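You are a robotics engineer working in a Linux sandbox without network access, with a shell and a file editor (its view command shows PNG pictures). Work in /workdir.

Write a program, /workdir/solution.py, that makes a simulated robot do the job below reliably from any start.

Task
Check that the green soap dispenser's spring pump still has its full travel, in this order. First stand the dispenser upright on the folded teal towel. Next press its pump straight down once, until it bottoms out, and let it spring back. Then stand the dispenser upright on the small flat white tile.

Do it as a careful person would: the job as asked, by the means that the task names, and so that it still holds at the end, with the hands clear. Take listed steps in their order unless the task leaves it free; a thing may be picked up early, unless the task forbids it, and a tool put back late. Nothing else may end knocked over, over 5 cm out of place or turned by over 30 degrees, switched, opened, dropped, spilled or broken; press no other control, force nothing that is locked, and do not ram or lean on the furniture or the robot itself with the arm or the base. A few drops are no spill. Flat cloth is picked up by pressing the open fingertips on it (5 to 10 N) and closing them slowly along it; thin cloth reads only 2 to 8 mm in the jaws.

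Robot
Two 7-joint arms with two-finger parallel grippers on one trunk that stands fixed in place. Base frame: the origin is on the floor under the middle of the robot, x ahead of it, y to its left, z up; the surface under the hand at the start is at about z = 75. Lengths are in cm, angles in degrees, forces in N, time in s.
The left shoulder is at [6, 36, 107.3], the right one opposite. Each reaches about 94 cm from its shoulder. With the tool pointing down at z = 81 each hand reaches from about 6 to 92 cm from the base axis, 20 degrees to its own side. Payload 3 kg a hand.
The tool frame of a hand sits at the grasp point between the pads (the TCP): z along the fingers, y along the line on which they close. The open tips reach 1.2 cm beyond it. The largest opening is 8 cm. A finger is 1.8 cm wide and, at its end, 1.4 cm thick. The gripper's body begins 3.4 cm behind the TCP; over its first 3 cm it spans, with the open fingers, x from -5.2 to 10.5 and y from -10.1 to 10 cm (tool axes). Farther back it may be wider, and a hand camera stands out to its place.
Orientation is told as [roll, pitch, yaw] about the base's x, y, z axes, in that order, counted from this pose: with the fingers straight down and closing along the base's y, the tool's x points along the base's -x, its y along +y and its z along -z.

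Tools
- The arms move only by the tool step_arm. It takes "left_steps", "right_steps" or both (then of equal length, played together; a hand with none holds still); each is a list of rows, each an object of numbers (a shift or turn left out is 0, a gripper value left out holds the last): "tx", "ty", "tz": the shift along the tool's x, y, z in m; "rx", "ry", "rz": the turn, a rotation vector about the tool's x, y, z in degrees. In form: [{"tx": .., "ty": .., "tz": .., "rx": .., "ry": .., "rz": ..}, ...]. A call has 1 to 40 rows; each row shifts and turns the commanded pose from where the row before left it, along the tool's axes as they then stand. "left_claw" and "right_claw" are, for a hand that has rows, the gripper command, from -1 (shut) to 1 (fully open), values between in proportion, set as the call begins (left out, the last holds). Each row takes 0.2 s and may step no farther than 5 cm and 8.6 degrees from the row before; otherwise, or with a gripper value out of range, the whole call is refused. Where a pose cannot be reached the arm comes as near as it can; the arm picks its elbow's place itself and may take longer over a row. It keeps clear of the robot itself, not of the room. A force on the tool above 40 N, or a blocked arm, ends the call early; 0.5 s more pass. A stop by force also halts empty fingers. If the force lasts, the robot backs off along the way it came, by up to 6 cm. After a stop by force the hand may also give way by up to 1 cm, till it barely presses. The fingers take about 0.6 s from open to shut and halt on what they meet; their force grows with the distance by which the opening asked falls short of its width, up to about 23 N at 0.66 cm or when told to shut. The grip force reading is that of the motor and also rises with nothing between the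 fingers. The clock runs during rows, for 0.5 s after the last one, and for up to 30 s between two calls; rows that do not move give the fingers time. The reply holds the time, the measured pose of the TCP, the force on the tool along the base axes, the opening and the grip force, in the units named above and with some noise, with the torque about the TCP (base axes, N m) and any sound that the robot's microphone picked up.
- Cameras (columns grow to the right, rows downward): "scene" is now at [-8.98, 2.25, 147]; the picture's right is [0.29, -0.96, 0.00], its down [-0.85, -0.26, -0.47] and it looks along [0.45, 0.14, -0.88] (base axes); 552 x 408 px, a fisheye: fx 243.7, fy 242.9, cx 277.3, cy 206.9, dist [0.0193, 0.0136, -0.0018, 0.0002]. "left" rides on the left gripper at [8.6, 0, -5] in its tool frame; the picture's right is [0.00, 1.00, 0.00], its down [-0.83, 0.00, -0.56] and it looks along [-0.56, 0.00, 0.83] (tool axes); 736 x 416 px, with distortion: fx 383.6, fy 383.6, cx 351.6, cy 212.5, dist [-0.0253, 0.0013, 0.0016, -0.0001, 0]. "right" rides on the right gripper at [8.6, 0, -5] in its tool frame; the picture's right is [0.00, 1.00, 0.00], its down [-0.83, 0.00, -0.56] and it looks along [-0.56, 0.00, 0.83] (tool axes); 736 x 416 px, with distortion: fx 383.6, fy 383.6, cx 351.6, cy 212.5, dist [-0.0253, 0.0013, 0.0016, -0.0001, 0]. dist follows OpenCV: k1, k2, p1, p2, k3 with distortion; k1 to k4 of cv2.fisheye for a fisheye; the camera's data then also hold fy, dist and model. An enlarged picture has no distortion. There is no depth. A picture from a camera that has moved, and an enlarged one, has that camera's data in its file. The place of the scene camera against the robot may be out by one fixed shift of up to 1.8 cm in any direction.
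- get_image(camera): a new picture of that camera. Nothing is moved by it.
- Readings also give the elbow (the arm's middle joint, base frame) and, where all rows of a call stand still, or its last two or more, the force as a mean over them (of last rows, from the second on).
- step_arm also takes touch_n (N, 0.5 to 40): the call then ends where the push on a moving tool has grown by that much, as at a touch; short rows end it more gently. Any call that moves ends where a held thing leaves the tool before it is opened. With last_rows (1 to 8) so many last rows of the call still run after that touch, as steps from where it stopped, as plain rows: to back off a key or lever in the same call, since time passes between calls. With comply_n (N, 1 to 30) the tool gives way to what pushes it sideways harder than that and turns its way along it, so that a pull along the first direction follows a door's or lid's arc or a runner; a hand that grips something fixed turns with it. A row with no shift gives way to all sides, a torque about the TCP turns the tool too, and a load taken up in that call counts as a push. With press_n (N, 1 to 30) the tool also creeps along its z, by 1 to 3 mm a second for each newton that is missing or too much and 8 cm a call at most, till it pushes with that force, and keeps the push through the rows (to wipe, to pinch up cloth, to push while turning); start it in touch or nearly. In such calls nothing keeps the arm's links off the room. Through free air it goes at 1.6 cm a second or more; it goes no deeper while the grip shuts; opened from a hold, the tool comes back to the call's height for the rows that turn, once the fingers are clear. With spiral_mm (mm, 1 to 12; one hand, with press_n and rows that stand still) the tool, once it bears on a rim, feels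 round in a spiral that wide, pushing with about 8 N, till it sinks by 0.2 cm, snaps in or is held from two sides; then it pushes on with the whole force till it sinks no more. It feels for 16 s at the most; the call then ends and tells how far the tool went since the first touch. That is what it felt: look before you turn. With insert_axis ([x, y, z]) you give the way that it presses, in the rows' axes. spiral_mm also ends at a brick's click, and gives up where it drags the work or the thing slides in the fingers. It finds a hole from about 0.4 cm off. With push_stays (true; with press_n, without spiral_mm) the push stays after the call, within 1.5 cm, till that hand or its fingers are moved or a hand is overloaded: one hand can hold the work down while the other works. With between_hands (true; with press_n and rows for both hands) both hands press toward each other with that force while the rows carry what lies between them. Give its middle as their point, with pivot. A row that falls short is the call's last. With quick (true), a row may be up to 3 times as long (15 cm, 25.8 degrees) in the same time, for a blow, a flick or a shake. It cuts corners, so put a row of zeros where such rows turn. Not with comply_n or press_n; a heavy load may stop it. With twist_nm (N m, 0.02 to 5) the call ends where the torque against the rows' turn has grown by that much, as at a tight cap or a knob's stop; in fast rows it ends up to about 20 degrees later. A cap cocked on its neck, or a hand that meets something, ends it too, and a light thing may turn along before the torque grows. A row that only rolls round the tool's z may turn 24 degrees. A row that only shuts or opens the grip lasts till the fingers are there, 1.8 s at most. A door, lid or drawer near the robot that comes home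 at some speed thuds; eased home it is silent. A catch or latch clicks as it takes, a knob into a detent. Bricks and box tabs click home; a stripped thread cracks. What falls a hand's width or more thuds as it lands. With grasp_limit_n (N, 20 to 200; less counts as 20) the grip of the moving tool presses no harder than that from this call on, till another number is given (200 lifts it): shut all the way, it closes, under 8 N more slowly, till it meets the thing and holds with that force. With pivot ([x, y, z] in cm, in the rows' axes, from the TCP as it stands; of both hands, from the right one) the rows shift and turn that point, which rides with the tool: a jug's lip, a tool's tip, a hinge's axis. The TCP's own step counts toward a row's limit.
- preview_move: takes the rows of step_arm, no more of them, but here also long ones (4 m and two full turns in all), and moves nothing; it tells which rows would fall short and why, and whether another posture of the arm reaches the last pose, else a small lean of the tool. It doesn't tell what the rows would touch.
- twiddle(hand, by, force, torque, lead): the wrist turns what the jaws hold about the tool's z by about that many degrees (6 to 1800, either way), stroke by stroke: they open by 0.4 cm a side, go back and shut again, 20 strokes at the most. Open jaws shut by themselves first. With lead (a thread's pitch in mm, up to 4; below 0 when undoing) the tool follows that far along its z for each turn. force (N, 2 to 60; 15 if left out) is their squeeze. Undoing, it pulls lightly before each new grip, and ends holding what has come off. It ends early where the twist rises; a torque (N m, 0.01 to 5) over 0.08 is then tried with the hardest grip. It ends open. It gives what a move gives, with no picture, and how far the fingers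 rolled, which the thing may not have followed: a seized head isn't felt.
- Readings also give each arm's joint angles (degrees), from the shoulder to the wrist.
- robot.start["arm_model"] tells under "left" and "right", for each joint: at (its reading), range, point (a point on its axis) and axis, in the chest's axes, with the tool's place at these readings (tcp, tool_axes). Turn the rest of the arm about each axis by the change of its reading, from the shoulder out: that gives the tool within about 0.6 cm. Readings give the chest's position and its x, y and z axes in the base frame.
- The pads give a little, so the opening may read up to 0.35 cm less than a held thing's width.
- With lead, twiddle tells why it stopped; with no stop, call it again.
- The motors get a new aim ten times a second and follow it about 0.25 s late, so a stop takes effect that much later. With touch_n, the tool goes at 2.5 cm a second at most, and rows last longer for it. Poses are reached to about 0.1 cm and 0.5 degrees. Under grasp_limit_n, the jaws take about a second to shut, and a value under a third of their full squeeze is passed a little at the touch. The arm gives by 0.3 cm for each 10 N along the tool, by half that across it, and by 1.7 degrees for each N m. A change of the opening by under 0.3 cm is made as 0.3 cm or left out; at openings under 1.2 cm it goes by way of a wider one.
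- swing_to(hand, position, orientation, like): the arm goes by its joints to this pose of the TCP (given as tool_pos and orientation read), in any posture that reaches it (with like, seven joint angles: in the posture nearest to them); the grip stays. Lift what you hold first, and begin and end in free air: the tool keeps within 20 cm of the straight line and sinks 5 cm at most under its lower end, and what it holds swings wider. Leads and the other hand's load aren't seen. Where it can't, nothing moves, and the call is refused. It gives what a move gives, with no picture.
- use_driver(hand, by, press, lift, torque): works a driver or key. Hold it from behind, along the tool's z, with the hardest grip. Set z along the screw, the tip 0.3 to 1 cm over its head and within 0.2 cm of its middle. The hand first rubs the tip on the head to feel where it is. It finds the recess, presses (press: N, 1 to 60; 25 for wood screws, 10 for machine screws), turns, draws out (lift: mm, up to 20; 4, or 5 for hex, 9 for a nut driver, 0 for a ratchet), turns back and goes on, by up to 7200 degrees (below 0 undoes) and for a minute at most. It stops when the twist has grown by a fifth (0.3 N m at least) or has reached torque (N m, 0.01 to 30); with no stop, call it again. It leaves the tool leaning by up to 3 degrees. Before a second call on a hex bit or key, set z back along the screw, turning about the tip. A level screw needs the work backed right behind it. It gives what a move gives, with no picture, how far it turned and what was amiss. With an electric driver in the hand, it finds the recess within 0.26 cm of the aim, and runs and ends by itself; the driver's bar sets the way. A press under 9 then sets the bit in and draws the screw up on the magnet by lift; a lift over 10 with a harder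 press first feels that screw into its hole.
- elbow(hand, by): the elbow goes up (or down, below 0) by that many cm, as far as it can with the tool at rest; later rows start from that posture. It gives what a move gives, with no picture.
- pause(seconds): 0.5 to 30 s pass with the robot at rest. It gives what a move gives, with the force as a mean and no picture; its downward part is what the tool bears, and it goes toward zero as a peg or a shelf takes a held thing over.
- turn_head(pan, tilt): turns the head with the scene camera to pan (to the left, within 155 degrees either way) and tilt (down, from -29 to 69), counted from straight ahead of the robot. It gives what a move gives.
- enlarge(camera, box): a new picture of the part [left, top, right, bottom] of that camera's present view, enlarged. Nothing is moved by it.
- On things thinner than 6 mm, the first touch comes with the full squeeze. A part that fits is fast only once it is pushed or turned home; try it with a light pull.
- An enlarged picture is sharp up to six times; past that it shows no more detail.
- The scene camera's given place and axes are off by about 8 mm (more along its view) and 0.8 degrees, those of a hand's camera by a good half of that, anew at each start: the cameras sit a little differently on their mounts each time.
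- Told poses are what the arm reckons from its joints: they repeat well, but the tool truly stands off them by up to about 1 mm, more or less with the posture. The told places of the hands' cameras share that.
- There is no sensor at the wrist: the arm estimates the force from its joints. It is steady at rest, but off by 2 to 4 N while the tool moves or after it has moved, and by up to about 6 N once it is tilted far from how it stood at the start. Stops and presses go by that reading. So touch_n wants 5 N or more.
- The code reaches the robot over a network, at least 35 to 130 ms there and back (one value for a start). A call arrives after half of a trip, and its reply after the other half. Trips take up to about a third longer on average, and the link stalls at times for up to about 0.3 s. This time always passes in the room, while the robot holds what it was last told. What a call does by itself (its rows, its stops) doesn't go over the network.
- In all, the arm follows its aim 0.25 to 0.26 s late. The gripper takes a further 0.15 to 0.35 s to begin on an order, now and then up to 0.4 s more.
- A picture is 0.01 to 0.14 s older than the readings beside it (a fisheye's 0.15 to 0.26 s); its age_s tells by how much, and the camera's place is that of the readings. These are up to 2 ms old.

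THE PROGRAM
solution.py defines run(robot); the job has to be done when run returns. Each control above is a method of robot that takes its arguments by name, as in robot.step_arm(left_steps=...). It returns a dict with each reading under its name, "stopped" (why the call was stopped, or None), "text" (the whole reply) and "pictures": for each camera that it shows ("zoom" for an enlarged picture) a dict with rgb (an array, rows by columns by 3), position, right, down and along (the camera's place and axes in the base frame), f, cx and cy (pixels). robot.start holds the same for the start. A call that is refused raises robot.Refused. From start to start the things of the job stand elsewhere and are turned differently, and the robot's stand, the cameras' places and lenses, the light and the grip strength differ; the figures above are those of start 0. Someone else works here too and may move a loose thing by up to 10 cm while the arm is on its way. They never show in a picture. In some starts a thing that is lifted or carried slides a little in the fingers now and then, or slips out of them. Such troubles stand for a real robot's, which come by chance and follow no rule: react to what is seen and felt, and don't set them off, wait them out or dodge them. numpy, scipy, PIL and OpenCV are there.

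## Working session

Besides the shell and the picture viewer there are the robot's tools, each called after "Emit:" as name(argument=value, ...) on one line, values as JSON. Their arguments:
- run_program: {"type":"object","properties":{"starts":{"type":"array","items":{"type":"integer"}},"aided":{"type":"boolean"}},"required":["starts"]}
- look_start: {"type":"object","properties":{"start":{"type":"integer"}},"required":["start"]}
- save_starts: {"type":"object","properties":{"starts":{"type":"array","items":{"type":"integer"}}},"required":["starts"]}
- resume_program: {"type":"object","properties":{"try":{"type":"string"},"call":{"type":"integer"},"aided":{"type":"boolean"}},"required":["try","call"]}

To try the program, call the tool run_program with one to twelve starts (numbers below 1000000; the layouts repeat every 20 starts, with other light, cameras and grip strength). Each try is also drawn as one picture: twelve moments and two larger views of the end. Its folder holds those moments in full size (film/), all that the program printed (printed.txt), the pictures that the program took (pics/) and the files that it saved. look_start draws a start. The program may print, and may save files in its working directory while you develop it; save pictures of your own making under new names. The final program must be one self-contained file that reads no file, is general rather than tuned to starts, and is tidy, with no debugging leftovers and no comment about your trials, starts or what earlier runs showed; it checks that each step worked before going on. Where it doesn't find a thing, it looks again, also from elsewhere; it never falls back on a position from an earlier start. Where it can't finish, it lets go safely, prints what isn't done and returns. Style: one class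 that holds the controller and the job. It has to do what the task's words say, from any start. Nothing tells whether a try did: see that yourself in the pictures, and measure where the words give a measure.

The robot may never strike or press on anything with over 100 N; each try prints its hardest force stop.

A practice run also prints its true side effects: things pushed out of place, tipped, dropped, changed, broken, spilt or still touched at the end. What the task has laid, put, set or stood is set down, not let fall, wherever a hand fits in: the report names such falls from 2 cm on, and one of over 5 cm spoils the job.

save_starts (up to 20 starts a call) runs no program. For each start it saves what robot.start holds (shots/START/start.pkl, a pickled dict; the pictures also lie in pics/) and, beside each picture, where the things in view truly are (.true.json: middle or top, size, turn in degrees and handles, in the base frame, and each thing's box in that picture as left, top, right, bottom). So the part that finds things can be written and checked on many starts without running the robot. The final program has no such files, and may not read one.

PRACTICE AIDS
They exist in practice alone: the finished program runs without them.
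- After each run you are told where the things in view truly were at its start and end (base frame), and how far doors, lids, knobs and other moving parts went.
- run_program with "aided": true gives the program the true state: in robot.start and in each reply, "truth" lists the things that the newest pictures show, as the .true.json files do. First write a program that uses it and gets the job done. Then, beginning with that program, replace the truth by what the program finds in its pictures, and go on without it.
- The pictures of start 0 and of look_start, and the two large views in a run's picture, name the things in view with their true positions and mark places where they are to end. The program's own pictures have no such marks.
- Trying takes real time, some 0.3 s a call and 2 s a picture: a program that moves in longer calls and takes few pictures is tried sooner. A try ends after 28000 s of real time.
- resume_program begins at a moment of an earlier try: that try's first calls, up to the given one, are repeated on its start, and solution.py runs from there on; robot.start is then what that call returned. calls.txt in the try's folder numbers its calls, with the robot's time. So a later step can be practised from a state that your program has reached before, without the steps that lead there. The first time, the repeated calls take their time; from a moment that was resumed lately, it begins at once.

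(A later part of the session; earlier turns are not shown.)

Emit:
run_program(starts=[1000,1001,1002,1003,1004,1005,1006,1007,1008,1009])

```text
start 1000: the program ran to its end; ended at 130 s after 112 calls; force stops 0; side effects: none; picture: runs/023_start1000/film.png
truly, at the start (base frame, cm): soap dispenser middle [59.6, 35.9, 81.8], turned -123.0 degrees; folded hand towel middle [53.6, -5.0, 77.7], turned 156.0 degrees; soap dispenser pump middle [60.2, 36.7, 90.8], slid to -0.0 (shut 0.0, open 1.3); swatch tile middle [60.5, -31.8, 75.3], turned 8.0 degrees
truly, at the end (base frame, cm): soap dispenser middle [60.8, -31.8, 82.5], turned -173.0 degrees; folded hand towel middle [53.6, -5.0, 77.7], turned 156.0 degrees; soap dispenser pump middle [61.8, -31.7, 91.4], slid to -0.0 (shut 0.0, open 1.3); swatch tile middle [60.5, -31.8, 75.3], turned 8.0 degrees
truly, parts that move: soap dispenser pump slides from 0 (shut) to 13 (open) mm: -0 at the start, -0 to 13 on the way, -0 at the end; powder compact lid turns from 0 (shut) to 125 (open) degrees: 110 at the start, 110 to 110 on the way, 110 at the end; mirror head turns from 0 (shut) to 50 (open) degrees: 0 at the start, 0 to 0 on the way, 0 at the end; mirror light button slides from 0 (shut) to 2 (open) mm: -0 at the start, -0 to -0 on the way, -0 at the end; top left desk drawer slides from 0 (shut) to 380 (open) mm: 0 at the start, 0 to 0 on the way, 0 at the end
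The pump bottomed out 1.2 cm down (full travel: 1.3 cm) and sprang back.
All steps are done.

start 1001: the program ran to its end; ended at 133 s after 114 calls; force stops 0; side effects: none; picture: runs/023_start1001/film.png
truly, at the start (base frame, cm): soap dispenser middle [47.3, 23.5, 81.8], turned 70.0 degrees; folded hand towel middle [74.9, -10.4, 77.7], turned 107.0 degrees; soap dispenser pump middle [47.0, 22.6, 90.8], slid to -0.0 (shut 0.0, open 1.3); swatch tile middle [51.6, -11.8, 75.3], turned -53.0 degrees; powder compact lid middle [68.0, 21.2, 79.9], turned to 110.0 degrees (shut 0.0, open 125.0); locking flap middle [96.3, -26.8, 89.3], turned to -0.0 degrees (shut 0.0, open 100.0); lid middle [75.5, 46.5, 79.8], turned -70.0 degrees; powder compact middle [62.4, 22.0, 75.6], turned -98.0 degrees; lipstick cap middle [80.0, 36.0, 80.1], turned -89.0 degrees; lid middle [70.0, 68.5, 87.7], turned -78.0 degrees; face cream jar middle [75.5, 46.5, 77.5], turned -70.0 degrees; rinsing dish middle [67.5, 58.0, 77.3], turned -90.0 degrees; lipstick middle [80.0, 36.0, 78.3], turned -89.0 degrees; stained powder puff middle [83.1, -39.3, 77.9]
truly, at the end (base frame, cm): soap dispenser middle [51.6, -11.6, 82.5], turned 128.0 degrees; folded hand towel middle [74.9, -10.4, 77.7], turned 107.0 degrees; soap dispenser pump middle [52.2, -12.4, 91.4], slid to -0.0 (shut 0.0, open 1.3); swatch tile middle [51.6, -11.8, 75.3], turned -53.0 degrees
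truly, parts that move: soap dispenser pump slides from 0 (shut) to 13 (open) mm: -0 at the start, -0 to 13 on the way, -0 at the end; powder compact lid turns from 0 (shut) to 125 (open) degrees: 110 at the start, 110 to 110 on the way, 110 at the end; locking flap turns from 0 (shut) to 100 (open) degrees: -0 at the start, -0 to -0 on the way, -0 at the end; top left desk drawer slides from 0 (shut) to 380 (open) mm: 0 at the start, 0 to 0 on the way, 0 at the end; mirror light button slides from 0 (shut) to 2 (open) mm: -0 at the start, -0 to -0 on the way, -0 at the end
The pump bottomed out 1.2 cm down (full travel: 1.3 cm) and sprang back.
All steps are done.

start 1002: the program ran to its end; ended at 127 s after 116 calls; force stops 0; side effects: none; picture: runs/023_start1002/film.png
truly, at the start (base frame, cm): soap dispenser middle [60.3, 44.2, 81.8], turned 15.0 degrees; folded hand towel middle [64.3, 7.8, 77.7], turned -62.0 degrees; soap dispenser pump middle [59.4, 43.9, 90.8], slid to -0.0 (shut 0.0, open 1.3); swatch tile middle [45.5, -20.0, 75.3], turned 27.0 degrees
truly, at the end (base frame, cm): soap dispenser middle [45.4, -20.1, 82.5], turned 27.0 degrees; folded hand towel middle [64.3, 7.8, 77.7], turned -62.0 degrees; soap dispenser pump middle [44.5, -20.5, 91.4], slid to -0.0 (shut 0.0, open 1.3); swatch tile middle [45.5, -20.0, 75.3], turned 27.0 degrees
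truly, parts that move: soap dispenser pump slides from 0 (shut) to 13 (open) mm: -0 at the start, -0 to 13 on the way, -0 at the end; powder compact lid turns from 0 (shut) to 125 (open) degrees: 110 at the start, 110 to 110 on the way, 110 at the end; sanitiser start button slides from 0 (shut) to 2 (open) mm: -0 at the start, -0 to -0 on the way, -0 at the end; mirror head turns from 0 (shut) to 50 (open) degrees: 0 at the start, 0 to 0 on the way, 0 at the end; top left desk drawer slides from 0 (shut) to 380 (open) mm: 0 at the start, 0 to 0 on the way, 0 at the end; sanitiser lid turns from 0 (shut) to 105 (open) degrees: -0 at the start, -0 to -0 on the way, -0 at the end; middle left desk drawer slides from 0 (shut) to 380 (open) mm: 0 at the start, 0 to 0 on the way, 0 at the end
The pump bottomed out 1.1 cm down (full travel: 1.3 cm) and sprang back.
All steps are done.

start 1003: the program ran to its end; ended at 159 s after 136 calls; force stops 0; side effects: none; picture: runs/023_start1003/film.png
truly, at the start (base frame, cm): soap dispenser middle [73.4, 21.8, 81.8], turned 26.0 degrees; folded hand towel middle [82.9, -10.5, 77.7], turned 68.0 degrees; soap dispenser pump middle [72.5, 21.4, 90.8], slid to -0.0 (shut 0.0, open 1.3); swatch tile middle [70.9, -36.5, 75.3], turned 138.0 degrees
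truly, at the end (base frame, cm): soap dispenser middle [70.9, -36.5, 82.5], turned 138.0 degrees; folded hand towel middle [82.9, -10.5, 77.7], turned 68.0 degrees; soap dispenser pump middle [71.6, -37.1, 91.4], slid to -0.0 (shut 0.0, open 1.3); swatch tile middle [70.9, -36.5, 75.3], turned 138.0 degrees
truly, parts that move: soap dispenser pump slides from 0 (shut) to 13 (open) mm: -0 at the start, -0 to 13 on the way, -0 at the end; powder compact lid turns from 0 (shut) to 125 (open) degrees: 110.1 at the start, 110.1 to 110.1 on the way, 110.1 at the end; mirror light button slides from 0 (shut) to 2 (open) mm: -0 at the start, -0 to -0 on the way, -0 at the end; top left desk drawer slides from 0 (shut) to 380 (open) mm: 0 at the start, 0 to 0 on the way, 0 at the end; sanitiser lid turns from 0 (shut) to 105 (open) degrees: -0 at the start, -0 to -0 on the way, -0 at the end; carry handle turns from 0 (shut) to 90 (open) degrees: 41.6 at the start, 41.6 to 41.6 on the way, 41.6 at the end; puff case lid turns from 0 (shut) to 184 (open) degrees: 184 at the start, 184 to 184 on the way, 184 at the end
The pump bottomed out 1.2 cm down (full travel: 1.3 cm) and sprang back.
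Setback: the collar is not in the jaws.
All steps are done.

start 1004: the program ran to its end; ended at 142 s after 131 calls; force stops 0; side effects: none; picture: runs/023_start1004/film.png
truly, at the start (base frame, cm): soap dispenser middle [47.0, 0.7, 81.8], turned -110.0 degrees; folded hand towel middle [65.1, -20.6, 77.7], turned 108.0 degrees; soap dispenser pump middle [47.3, 1.6, 90.8], slid to -0.0 (shut 0.0, open 1.3); swatch tile middle [45.1, -55.0, 75.3], turned 8.0 degrees
truly, at the end (base frame, cm): soap dispenser middle [44.9, -55.0, 82.5], turned 7.0 degrees; folded hand towel middle [65.1, -20.6, 77.7], turned 108.0 degrees; soap dispenser pump middle [44.0, -55.1, 91.4], slid to -0.0 (shut 0.0, open 1.3); swatch tile middle [45.1, -55.0, 75.3], turned 8.0 degrees
truly, parts that move: soap dispenser pump slides from 0 (shut) to 13 (open) mm: -0 at the start, -0 to 13 on the way, -0 at the end; powder compact lid turns from 0 (shut) to 125 (open) degrees: 110 at the start, 110 to 110 on the way, 110 at the end; carry handle turns from 0 (shut) to 90 (open) degrees: 41.6 at the start, 41.6 to 41.6 on the way, 41.6 at the end; puff case lid turns from 0 (shut) to 184 (open) degrees: 184 at the start, 184 to 184 on the way, 184 at the end
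Setback: the collar is not in the jaws.
The pump bottomed out 1.2 cm down (full travel: 1.3 cm) and sprang back.
All steps are done.

start 1005: the program ran to its end; ended at 169 s after 146 calls; force stops 0; side effects: none; picture: runs/023_start1005/film.png
truly, at the start (base frame, cm): soap dispenser middle [68.5, 30.9, 81.8], turned 141.0 degrees; folded hand towel middle [65.9, -0.7, 77.7], turned 12.0 degrees; soap dispenser pump middle [69.3, 30.3, 90.8], slid to -0.0 (shut 0.0, open 1.3); swatch tile middle [49.6, -38.7, 75.3], turned -50.0 degrees
truly, at the end (base frame, cm): soap dispenser middle [49.5, -38.7, 82.5], turned 130.0 degrees; folded hand towel middle [65.9, -0.7, 77.7], turned 13.0 degrees; soap dispenser pump middle [50.2, -39.5, 91.4], slid to -0.0 (shut 0.0, open 1.3); swatch tile middle [49.6, -38.7, 75.3], turned -50.0 degrees
truly, parts that move: soap dispenser pump slides from 0 (shut) to 13 (open) mm: -0 at the start, -0 to 13 on the way, -0 at the end; powder compact lid turns from 0 (shut) to 125 (open) degrees: 110 at the start, 110 to 110 on the way, 110 at the end; mirror head turns from 0 (shut) to 50 (open) degrees: 0 at the start, 0 to 0 on the way, 0 at the end; mirror light button slides from 0 (shut) to 2 (open) mm: -0 at the start, -0 to -0 on the way, -0 at the end; top left desk drawer slides from 0 (shut) to 380 (open) mm: 0 at the start, 0 to 0 on the way, 0 at the end
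Setback: the left arm fell short.
The pump bottomed out 1.2 cm down (full travel: 1.3 cm) and sprang back.
All steps are done.

start 1006: the program ran to its end; ended at 130 s after 109 calls; force stops 0; side effects: none; picture: runs/023_start1006/film.png
truly, at the start (base frame, cm): soap dispenser middle [73.3, 3.1, 81.8], turned 25.0 degrees; folded hand towel middle [65.7, -20.4, 77.7], turned 40.0 degrees; soap dispenser pump middle [72.4, 2.7, 90.8], slid to -0.0 (shut 0.0, open 1.3); swatch tile middle [59.1, -48.1, 75.3], turned 162.0 degrees
truly, at the end (base frame, cm): soap dispenser middle [59.1, -48.1, 82.5], turned -18.0 degrees; folded hand towel middle [65.7, -20.4, 77.7], turned 40.0 degrees; soap dispenser pump middle [58.1, -47.8, 91.4], slid to -0.0 (shut 0.0, open 1.3); swatch tile middle [59.1, -48.1, 75.3], turned 162.0 degrees
truly, parts that move: soap dispenser pump slides from 0 (shut) to 13 (open) mm: -0 at the start, -0 to 13 on the way, -0 at the end; powder compact lid turns from 0 (shut) to 125 (open) degrees: 110 at the start, 110 to 110 on the way, 110 at the end; mirror head turns from 0 (shut) to 50 (open) degrees: 0 at the start, 0 to 0 on the way, 0 at the end; mirror light button slides from 0 (shut) to 2 (open) mm: -0 at the start, -0 to -0 on the way, -0 at the end
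The pump bottomed out 1.4 cm down (full travel: 1.3 cm) and sprang back.
All steps are done.

start 1007: the program ran to its end; ended at 148 s after 127 calls; force stops 0; side effects: none; picture: runs/023_start1007/film.png
truly, at the start (base frame, cm): soap dispenser middle [65.0, 25.2, 81.8], turned 115.0 degrees; folded hand towel middle [59.1, -13.7, 77.7], turned -41.0 degrees; soap dispenser pump middle [65.4, 24.3, 90.8], slid to -0.0 (shut 0.0, open 1.3); swatch tile middle [61.0, -44.9, 75.3], turned 38.0 degrees
truly, at the end (base frame, cm): soap dispenser middle [60.8, -44.9, 82.5], turned 38.0 degrees; folded hand towel middle [59.1, -13.7, 77.7], turned -41.0 degrees; soap dispenser pump middle [60.0, -45.5, 91.4], slid to -0.0 (shut 0.0, open 1.3); swatch tile middle [61.0, -44.9, 75.3], turned 38.0 degrees
truly, parts that move: soap dispenser pump slides from 0 (shut) to 13 (open) mm: -0 at the start, -0 to 13 on the way, -0 at the end; powder compact lid turns from 0 (shut) to 125 (open) degrees: 110 at the start, 110 to 110 on the way, 110 at the end; mirror light button slides from 0 (shut) to 2 (open) mm: -0 at the start, -0 to -0 on the way, -0 at the end; sanitiser start button slides from 0 (shut) to 2 (open) mm: -0 at the start, -0 to -0 on the way, -0 at the end; top left desk drawer slides from 0 (shut) to 380 (open) mm: 0 at the start, 0 to 0 on the way, 0 at the end
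Setback: the left arm was stopped: stopped in row 2 (left hand): the held thing left the tool; the commanded pose is now the measured one.
The pump bottomed out 1.2 cm down (full travel: 1.3 cm) and sprang back.
All steps are done.

start 1008: the program ran to its end; ended at 123 s after 104 calls; force stops 0; side effects: none; picture: runs/023_start1008/film.png
truly, at the start (base frame, cm): soap dispenser middle [66.9, 8.2, 81.8], turned -73.0 degrees; folded hand towel middle [57.4, -15.7, 77.7], turned 7.0 degrees; soap dispenser pump middle [66.6, 9.1, 90.8], slid to -0.0 (shut 0.0, open 1.3); swatch tile middle [53.6, -41.4, 75.3], turned 31.0 degrees; powder compact lid middle [80.6, 19.6, 79.9], turned to 110.0 degrees (shut 0.0, open 125.0); powder compact middle [75.0, 20.4, 75.6], turned -98.0 degrees
truly, at the end (base frame, cm): soap dispenser middle [53.5, -41.6, 82.5], turned 30.0 degrees; folded hand towel middle [57.4, -15.7, 77.7], turned 7.0 degrees; soap dispenser pump middle [52.7, -42.1, 91.4], slid to -0.0 (shut 0.0, open 1.3); swatch tile middle [53.6, -41.4, 75.3], turned 31.0 degrees
truly, parts that move: soap dispenser pump slides from 0 (shut) to 13 (open) mm: -0 at the start, -0 to 13 on the way, -0 at the end; powder compact lid turns from 0 (shut) to 125 (open) degrees: 110 at the start, 110 to 110 on the way, 110 at the end
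The pump bottomed out 1.2 cm down (full travel: 1.3 cm) and sprang back.
All steps are done.

start 1009: the program ran to its end; ended at 147 s after 140 calls; force stops 0; side effects: none; picture: runs/023_start1009/film.png
truly, at the start (base frame, cm): soap dispenser middle [50.5, 9.4, 81.8], turned 167.0 degrees; folded hand towel middle [74.2, -1.2, 77.7], turned -68.0 degrees; soap dispenser pump middle [51.5, 9.2, 90.8], slid to -0.0 (shut 0.0, open 1.3); swatch tile middle [49.8, -51.4, 75.3], turned -152.0 degrees; powder compact lid middle [72.7, 26.2, 79.9], turned to 110.0 degrees (shut 0.0, open 125.0); powder compact middle [67.1, 27.0, 75.6], turned -98.0 degrees
truly, at the end (base frame, cm): soap dispenser middle [49.6, -51.4, 82.5], turned 28.0 degrees; folded hand towel middle [74.2, -1.2, 77.7], turned -68.0 degrees; soap dispenser pump middle [48.8, -51.9, 91.4], slid to -0.0 (shut 0.0, open 1.3); swatch tile middle [49.8, -51.4, 75.3], turned -152.0 degrees
truly, parts that move: soap dispenser pump slides from 0 (shut) to 13 (open) mm: -0 at the start, -0 to 13 on the way, -0 at the end; powder compact lid turns from 0 (shut) to 125 (open) degrees: 110 at the start, 110 to 110 on the way, 110 at the end; carry handle turns from 0 (shut) to 90 (open) degrees: 41.6 at the start, 41.6 to 41.6 on the way, 41.6 at the end; puff case lid turns from 0 (shut) to 184 (open) degrees: 184 at the start, 184 to 184 on the way, 184 at the end
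The pump bottomed out 1.1 cm down (full travel: 1.3 cm) and sprang back.
Setback: the collar is not in the jaws.
All steps are done.
```

View /workdir/runs/023_start1007/film.png

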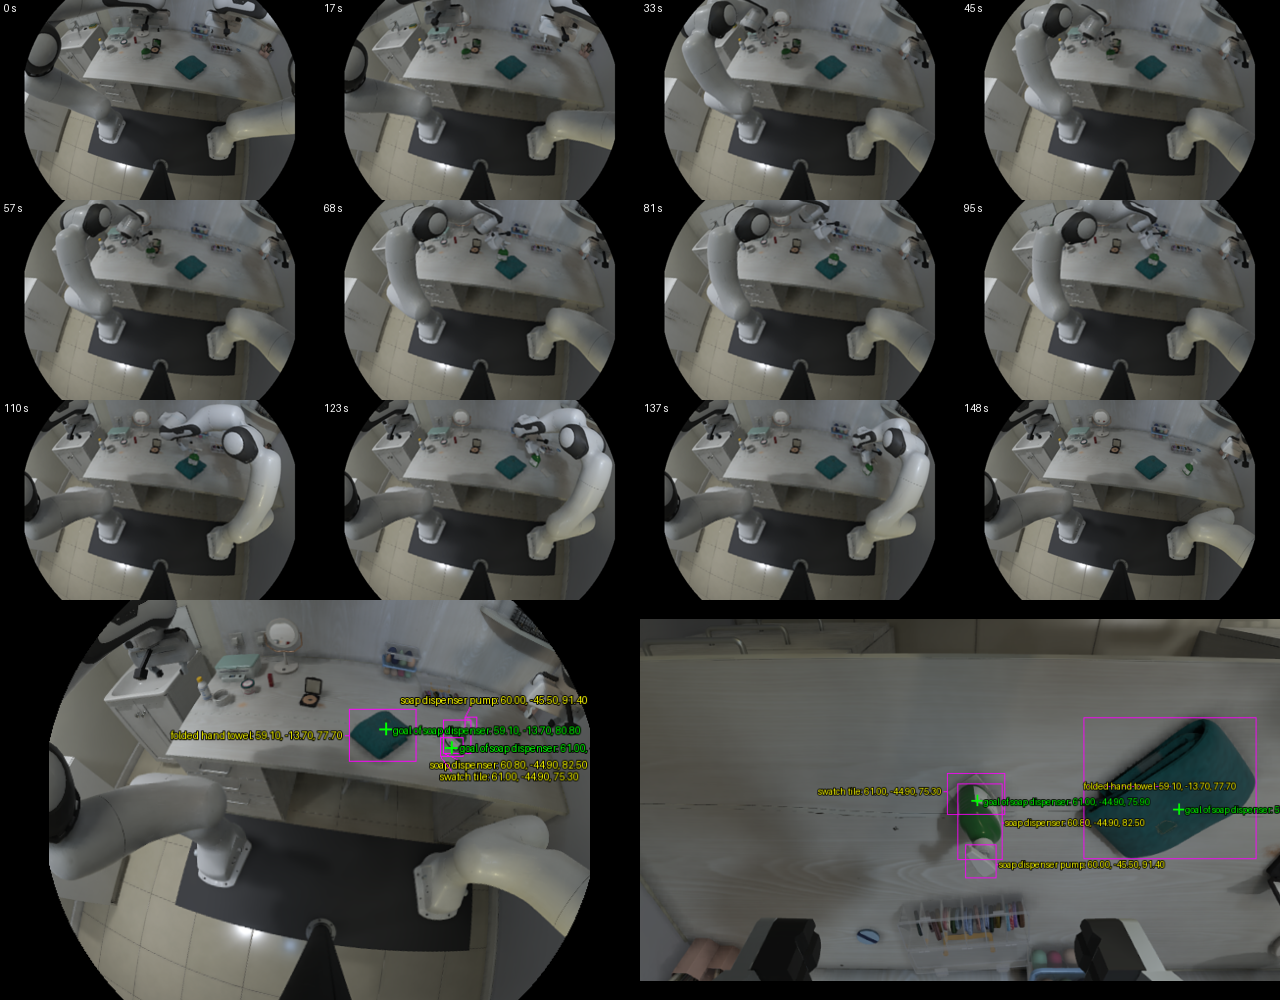

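Emit:
run_program(starts=[1010,1011,1012,1013,1014,1015,1016,1017,1018,1019])

```text
start 1010: the program ran to its end; ended at 149 s after 124 calls; force stops 0; side effects: none; picture: runs/024_start1010/film.png
truly, at the start (base frame, cm): soap dispenser middle [67.1, 17.7, 81.8], turned -72.0 degrees; folded hand towel middle [87.7, -4.0, 77.7], turned -10.0 degrees; soap dispenser pump middle [66.8, 18.6, 90.8], slid to -0.0 (shut 0.0, open 1.3); swatch tile middle [63.7, -46.7, 75.3], turned 96.0 degrees; powder compact lid middle [85.6, 17.5, 79.9], turned to 110.0 degrees (shut 0.0, open 125.0)
truly, at the end (base frame, cm): soap dispenser middle [63.7, -46.7, 82.5], turned 96.0 degrees; folded hand towel middle [87.7, -4.0, 77.7], turned -10.0 degrees; soap dispenser pump middle [63.8, -47.7, 91.4], slid to -0.0 (shut 0.0, open 1.3); swatch tile middle [63.7, -46.7, 75.3], turned 96.0 degrees
truly, parts that move: soap dispenser pump slides from 0 (shut) to 13 (open) mm: -0 at the start, -0 to 13 on the way, -0 at the end; powder compact lid turns from 0 (shut) to 125 (open) degrees: 110 at the start, 110 to 110 on the way, 110 at the end; locking flap turns from 0 (shut) to 100 (open) degrees: -0 at the start, -0 to -0 on the way, -0 at the end
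The pump bottomed out 1.2 cm down (full travel: 1.3 cm) and sprang back.
All steps are done.

start 1011: the program ran to its end; ended at 193 s after 155 calls; force stops 0; side effects: none; picture: runs/024_start1011/film.png
truly, at the start (base frame, cm): soap dispenser middle [51.4, 19.0, 81.8], turned -118.0 degrees; folded hand towel middle [73.2, -11.2, 77.7], turned 78.0 degrees; soap dispenser pump middle [51.9, 19.9, 90.8], slid to -0.0 (shut 0.0, open 1.3); swatch tile middle [49.8, -26.8, 75.3], turned -3.0 degrees; powder compact lid middle [70.8, 26.2, 79.9], turned to 110.1 degrees (shut 0.0, open 125.0); powder compact middle [65.2, 27.0, 75.6], turned -98.0 degrees
truly, at the end (base frame, cm): soap dispenser middle [50.0, -26.7, 82.5], turned 177.0 degrees; folded hand towel middle [73.2, -11.2, 77.7], turned 78.0 degrees; soap dispenser pump middle [51.0, -26.8, 91.4], slid to -0.0 (shut 0.0, open 1.3); swatch tile middle [49.8, -26.8, 75.3], turned -3.0 degrees
truly, parts that move: soap dispenser pump slides from 0 (shut) to 13 (open) mm: -0 at the start, -0 to 13 on the way, -0 at the end; powder compact lid turns from 0 (shut) to 125 (open) degrees: 110.1 at the start, 110.1 to 110.1 on the way, 110.1 at the end
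Setback: the left arm was stopped: stopped in row 2 (left hand): the held thing left the tool; the commanded pose is now the measured one.
Setback: the collar is not in the jaws.
The pump bottomed out 1.2 cm down (full travel: 1.3 cm) and sprang back.
All steps are done.

start 1012: the program ran to its end; ended at 127 s after 111 calls; force stops 0; side effects: none; picture: runs/024_start1012/film.png
truly, at the start (base frame, cm): soap dispenser middle [65.8, 15.5, 81.8], turned -13.0 degrees; folded hand towel middle [60.4, -5.2, 77.7], turned 34.0 degrees; soap dispenser pump middle [64.8, 15.7, 90.8], slid to -0.0 (shut 0.0, open 1.3); swatch tile middle [54.8, -44.5, 75.3], turned 118.0 degrees; powder compact lid middle [86.1, 26.2, 79.9], turned to 110.0 degrees (shut 0.0, open 125.0); powder compact middle [80.5, 27.0, 75.6], turned -98.0 degrees; lipstick cap middle [85.0, 41.0, 80.1], turned -89.0 degrees; lipstick middle [85.0, 41.0, 78.3], turned -89.0 degrees
truly, at the end (base frame, cm): soap dispenser middle [54.9, -44.4, 82.5], turned -63.0 degrees; folded hand towel middle [60.4, -5.2, 77.7], turned 34.0 degrees; soap dispenser pump middle [54.5, -43.6, 91.4], slid to -0.0 (shut 0.0, open 1.3); swatch tile middle [54.8, -44.5, 75.3], turned 118.0 degrees
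truly, parts that move: soap dispenser pump slides from 0 (shut) to 13 (open) mm: -0 at the start, -0 to 13 on the way, -0 at the end; powder compact lid turns from 0 (shut) to 125 (open) degrees: 110 at the start, 110 to 110 on the way, 110 at the end; mirror head turns from 0 (shut) to 50 (open) degrees: 0 at the start, 0 to 0 on the way, 0 at the end; carry handle turns from 0 (shut) to 90 (open) degrees: 41.6 at the start, 41.6 to 41.6 on the way, 41.6 at the end; puff case lid turns from 0 (shut) to 184 (open) degrees: 184 at the start, 184 to 184 on the way, 184 at the end
The pump bottomed out 1.2 cm down (full travel: 1.3 cm) and sprang back.
All steps are done.

start 1013: the program ran to its end; ended at 138 s after 125 calls; force stops 0; side effects: none; picture: runs/024_start1013/film.png
truly, at the start (base frame, cm): soap dispenser middle [64.6, 30.2, 81.8], turned 163.0 degrees; folded hand towel middle [70.5, -30.6, 77.7], turned -88.0 degrees; soap dispenser pump middle [65.5, 29.9, 90.8], slid to -0.0 (shut 0.0, open 1.3); swatch tile middle [75.9, -50.8, 75.3], turned -16.0 degrees
truly, at the end (base frame, cm): soap dispenser middle [75.9, -50.9, 82.5], turned 164.0 degrees; folded hand towel middle [70.5, -30.6, 77.7], turned -88.0 degrees; soap dispenser pump middle [76.8, -51.2, 91.4], slid to -0.0 (shut 0.0, open 1.3); swatch tile middle [75.9, -50.8, 75.3], turned -16.0 degrees
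truly, parts that move: soap dispenser pump slides from 0 (shut) to 13 (open) mm: -0 at the start, -0 to 13 on the way, -0 at the end; powder compact lid turns from 0 (shut) to 125 (open) degrees: 110.1 at the start, 110.1 to 110.1 on the way, 110.1 at the end; mirror light button slides from 0 (shut) to 2 (open) mm: -0 at the start, -0 to -0 on the way, -0 at the end; sanitiser start button slides from 0 (shut) to 2 (open) mm: -0 at the start, -0 to -0 on the way, -0 at the end; top left desk drawer slides from 0 (shut) to 380 (open) mm: 0 at the start, 0 to 0 on the way, 0 at the end
The pump bottomed out 1.2 cm down (full travel: 1.3 cm) and sprang back.
All steps are done.

start 1014: the program ran to its end; ended at 166 s after 141 calls; force stops 0; side effects: none; picture: runs/024_start1014/film.png
truly, at the start (base frame, cm): soap dispenser middle [61.3, 35.8, 81.8], turned -24.0 degrees; folded hand towel middle [84.8, -6.3, 77.7], turned 160.0 degrees; soap dispenser pump middle [60.4, 36.2, 90.8], slid to -0.0 (shut 0.0, open 1.3); swatch tile middle [50.7, -39.0, 75.3], turned -174.0 degrees; powder compact middle [75.0, 32.2, 75.6], turned -98.0 degrees; powder compact lid middle [80.6, 31.4, 79.9], turned to 110.0 degrees (shut 0.0, open 125.0)
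truly, at the end (base frame, cm): soap dispenser middle [50.8, -39.1, 82.5], turned 6.0 degrees; folded hand towel middle [84.8, -6.3, 77.7], turned 160.0 degrees; soap dispenser pump middle [49.8, -39.2, 91.4], slid to -0.0 (shut 0.0, open 1.3); swatch tile middle [50.7, -39.0, 75.3], turned -174.0 degrees
truly, parts that move: soap dispenser pump slides from 0 (shut) to 13 (open) mm: -0 at the start, -0 to 13 on the way, -0 at the end; powder compact lid turns from 0 (shut) to 125 (open) degrees: 110 at the start, 110 to 110 on the way, 110 at the end; mirror head turns from 0 (shut) to 50 (open) degrees: 0 at the start, 0 to 0 on the way, 0 at the end; mirror light button slides from 0 (shut) to 2 (open) mm: -0 at the start, -0 to -0 on the way, -0 at the end; top left desk drawer slides from 0 (shut) to 380 (open) mm: 0 at the start, 0 to 0 on the way, 0 at the end; contour palette lid turns from 0 (shut) to 125 (open) degrees: -0 at the start, -0 to -0 on the way, -0 at the end
Setback: the left arm was stopped: stopped in row 2 (left hand): the held thing left the tool; the commanded pose is now the measured one.
The pump bottomed out 1.2 cm down (full travel: 1.3 cm) and sprang back.
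All steps are done.

start 1015: the program ran to its end; ended at 112 s after 114 calls; force stops 0; side effects: none; picture: runs/024_start1015/film.png
truly, at the start (base frame, cm): soap dispenser middle [52.5, -6.5, 81.8], turned 0.0 degrees; folded hand towel middle [73.2, 2.8, 77.7], turned 135.0 degrees; soap dispenser pump middle [51.5, -6.5, 90.8], slid to -0.0 (shut 0.0, open 1.3); swatch tile middle [56.9, -30.6, 75.3], turned -151.0 degrees; powder compact lid middle [70.8, 26.2, 79.9], turned to 110.0 degrees (shut 0.0, open 125.0); powder compact middle [65.2, 27.0, 75.6], turned -98.0 degrees
truly, at the end (base frame, cm): soap dispenser middle [56.9, -30.7, 82.5], turned 29.0 degrees; folded hand towel middle [73.2, 2.8, 77.7], turned 135.0 degrees; soap dispenser pump middle [56.1, -31.2, 91.4], slid to -0.0 (shut 0.0, open 1.3); swatch tile middle [56.9, -30.6, 75.3], turned -151.0 degrees
truly, parts that move: soap dispenser pump slides from 0 (shut) to 13 (open) mm: -0 at the start, -0 to 13 on the way, -0 at the end; powder compact lid turns from 0 (shut) to 125 (open) degrees: 110 at the start, 110 to 110 on the way, 110 at the end; mirror head turns from 0 (shut) to 50 (open) degrees: 0 at the start, 0 to 0 on the way, 0 at the end; carry handle turns from 0 (shut) to 90 (open) degrees: 41.6 at the start, 41.6 to 41.6 on the way, 41.6 at the end; puff case lid turns from 0 (shut) to 184 (open) degrees: 184 at the start, 184 to 184 on the way, 184 at the end
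The pump bottomed out 1.2 cm down (full travel: 1.3 cm) and sprang back.
All steps are done.

start 1016: the program ran to its end; ended at 132 s after 114 calls; force stops 0; side effects: none; picture: runs/024_start1016/film.png
truly, at the start (base frame, cm): soap dispenser middle [57.7, 21.6, 81.8], turned 157.0 degrees; folded hand towel middle [78.4, 13.8, 77.7], turned 169.0 degrees; soap dispenser pump middle [58.6, 21.2, 90.8], slid to -0.0 (shut 0.0, open 1.3); swatch tile middle [71.2, -40.1, 75.3], turned 146.0 degrees; powder compact lid middle [80.6, 34.5, 79.9], turned to 110.0 degrees (shut 0.0, open 125.0); powder compact middle [75.0, 35.3, 75.6], turned -98.0 degrees
truly, at the end (base frame, cm): soap dispenser middle [71.2, -40.1, 82.5], turned 146.0 degrees; folded hand towel middle [78.4, 13.8, 77.7], turned 169.0 degrees; soap dispenser pump middle [72.0, -40.7, 91.4], slid to -0.0 (shut 0.0, open 1.3); swatch tile middle [71.2, -40.1, 75.3], turned 146.0 degrees
truly, parts that move: soap dispenser pump slides from 0 (shut) to 13 (open) mm: -0 at the start, -0 to 13 on the way, -0 at the end; powder compact lid turns from 0 (shut) to 125 (open) degrees: 110 at the start, 110 to 110 on the way, 110 at the end; top left desk drawer slides from 0 (shut) to 380 (open) mm: 0 at the start, 0 to 0 on the way, 0 at the end; mirror head turns from 0 (shut) to 50 (open) degrees: 0 at the start, 0 to 0 on the way, 0 at the end; mirror light button slides from 0 (shut) to 2 (open) mm: -0 at the start, -0 to -0 on the way, -0 at the end
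The pump bottomed out 1.2 cm down (full travel: 1.3 cm) and sprang back.
All steps are done.

start 1017: the program ran to its end; ended at 110 s after 97 calls; force stops 0; side effects: none; picture: runs/024_start1017/film.png
truly, at the start (base frame, cm): soap dispenser middle [36.5, 13.5, 81.8], turned -138.0 degrees; folded hand towel middle [57.2, 3.7, 77.7], turned -82.0 degrees; soap dispenser pump middle [37.2, 14.1, 90.8], slid to -0.0 (shut 0.0, open 1.3); swatch tile middle [58.6, -15.6, 75.3], turned -15.0 degrees
truly, at the end (base frame, cm): soap dispenser middle [58.6, -15.5, 82.5], turned 165.0 degrees; folded hand towel middle [57.2, 3.7, 77.7], turned -82.0 degrees; soap dispenser pump middle [59.5, -15.8, 91.4], slid to -0.0 (shut 0.0, open 1.3); swatch tile middle [58.6, -15.6, 75.3], turned -15.0 degrees
truly, parts that move: soap dispenser pump slides from 0 (shut) to 13 (open) mm: -0 at the start, -0 to 13 on the way, -0 at the end; powder compact lid turns from 0 (shut) to 125 (open) degrees: 110 at the start, 110 to 110 on the way, 110 at the end
The pump bottomed out 1.2 cm down (full travel: 1.3 cm) and sprang back.
All steps are done.

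start 1018: the program ran to its end; ended at 141 s after 124 calls; force stops 0; side effects: none; picture: runs/024_start1018/film.png
truly, at the start (base frame, cm): soap dispenser middle [49.1, 42.6, 81.8], turned 156.0 degrees; folded hand towel middle [76.6, -5.7, 77.7], turned 15.0 degrees; soap dispenser pump middle [50.0, 42.2, 90.8], slid to -0.0 (shut 0.0, open 1.3); swatch tile middle [61.2, -38.0, 75.3], turned -130.0 degrees; powder compact lid middle [73.6, 31.2, 79.9], turned to 110.1 degrees (shut 0.0, open 125.0)
truly, at the end (base frame, cm): soap dispenser middle [61.2, -38.0, 82.5], turned 50.0 degrees; folded hand towel middle [76.6, -5.7, 77.7], turned 15.0 degrees; soap dispenser pump middle [60.6, -38.8, 91.4], slid to -0.0 (shut 0.0, open 1.3); swatch tile middle [61.2, -38.0, 75.3], turned -130.0 degrees
truly, parts that move: soap dispenser pump slides from 0 (shut) to 13 (open) mm: -0 at the start, -0 to 13 on the way, -0 at the end; powder compact lid turns from 0 (shut) to 125 (open) degrees: 110.1 at the start, 110.1 to 110.1 on the way, 110.1 at the end; top left desk drawer slides from 0 (shut) to 380 (open) mm: 0 at the start, 0 to 0 on the way, 0 at the end; locking flap turns from 0 (shut) to 100 (open) degrees: -0 at the start, -0 to -0 on the way, -0 at the end; carry handle turns from 0 (shut) to 90 (open) degrees: 41.6 at the start, 41.6 to 41.6 on the way, 41.6 at the end
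The pump bottomed out 1.2 cm down (full travel: 1.3 cm) and sprang back.
All steps are done.

start 1019: the program ran to its end; ended at 183 s after 165 calls; force stops 0; side effects: none; picture: runs/024_start1019/film.png
truly, at the start (base frame, cm): soap dispenser middle [58.2, 32.8, 81.8], turned -153.0 degrees; folded hand towel middle [75.9, 4.0, 77.7], turned 96.0 degrees; soap dispenser pump middle [59.1, 33.2, 90.8], slid to -0.0 (shut 0.0, open 1.3); swatch tile middle [67.4, -47.8, 75.3], turned -94.0 degrees; powder compact lid middle [82.7, 26.2, 79.9], turned to 110.1 degrees (shut 0.0, open 125.0); powder compact middle [77.1, 27.0, 75.6], turned -98.0 degrees; lipstick cap middle [80.0, 41.0, 80.1], turned -89.0 degrees; lipstick middle [80.0, 41.0, 78.3], turned -89.0 degrees; mirror head middle [98.2, 38.0, 96.0], turned to 0.0 degrees (shut 0.0, open 50.0); lid middle [75.5, 51.5, 79.8], turned -70.0 degrees
truly, at the end (base frame, cm): soap dispenser middle [67.3, -47.9, 82.5], turned 86.0 degrees; folded hand towel middle [75.9, 4.0, 77.7], turned 96.0 degrees; soap dispenser pump middle [67.3, -48.8, 91.4], slid to -0.0 (shut 0.0, open 1.3); swatch tile middle [67.4, -47.8, 75.3], turned -94.0 degrees
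truly, parts that move: soap dispenser pump slides from 0 (shut) to 13 (open) mm: -0 at the start, -0 to 13 on the way, -0 at the end; powder compact lid turns from 0 (shut) to 125 (open) degrees: 110.1 at the start, 110.1 to 110.1 on the way, 110.1 at the end; mirror head turns from 0 (shut) to 50 (open) degrees: 0 at the start, 0 to 0 on the way, 0 at the end; mirror light button slides from 0 (shut) to 2 (open) mm: -0 at the start, -0 to -0 on the way, -0 at the end; top left desk drawer slides from 0 (shut) to 380 (open) mm: 0 at the start, 0 to 0 on the way, 0 at the end; locking flap turns from 0 (shut) to 100 (open) degrees: -0 at the start, -0 to -0 on the way, -0 at the end; carry handle turns from 0 (shut) to 90 (open) degrees: 41.6 at the start, 41.6 to 41.6 on the way, 41.6 at the end; puff case lid turns from 0 (shut) to 184 (open) degrees: 184 at the start, 184 to 184 on the way, 184 at the end
Setback: the collar is not in the jaws.
The pump bottomed out 1.2 cm down (full travel: 1.3 cm) and sprang back.
Setback: the right arm was stopped: stopped in row 2 (right hand): the held thing left the tool; the commanded pose is now the measured one.
Setback: the collar is not in the jaws.
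All steps are done.
```

```bash
cd /workdir && cmp solution.py dev/main.py && cmp solution.py runs/023_start1000/solution.py && cmp solution.py runs/024_start1019/solution.py && echo same; echo done: $(grep -l "All steps are done" runs/02[34]_*/printed.txt | wc -l); echo lost grip: $(grep -lE "collar is not|left the tool" runs/02[34]_*/printed.txt | wc -l); echo short: $(grep -l "fell short" runs/02[34]_*/printed.txt | wc -l); grep -h Setback runs/02[34]_*/printed.txt | cut -c1-60 | sort | uniq -c
```

```text
same
done: 20
lost grip: 7
short: 1
      6 Setback: the collar is not in the jaws.
      1 Setback: the left arm fell short.
      3 Setback: the left arm was stopped: stopped in row 2 (left ha
      1 Setback: the right arm was stopped: stopped in row 2 (right 
```

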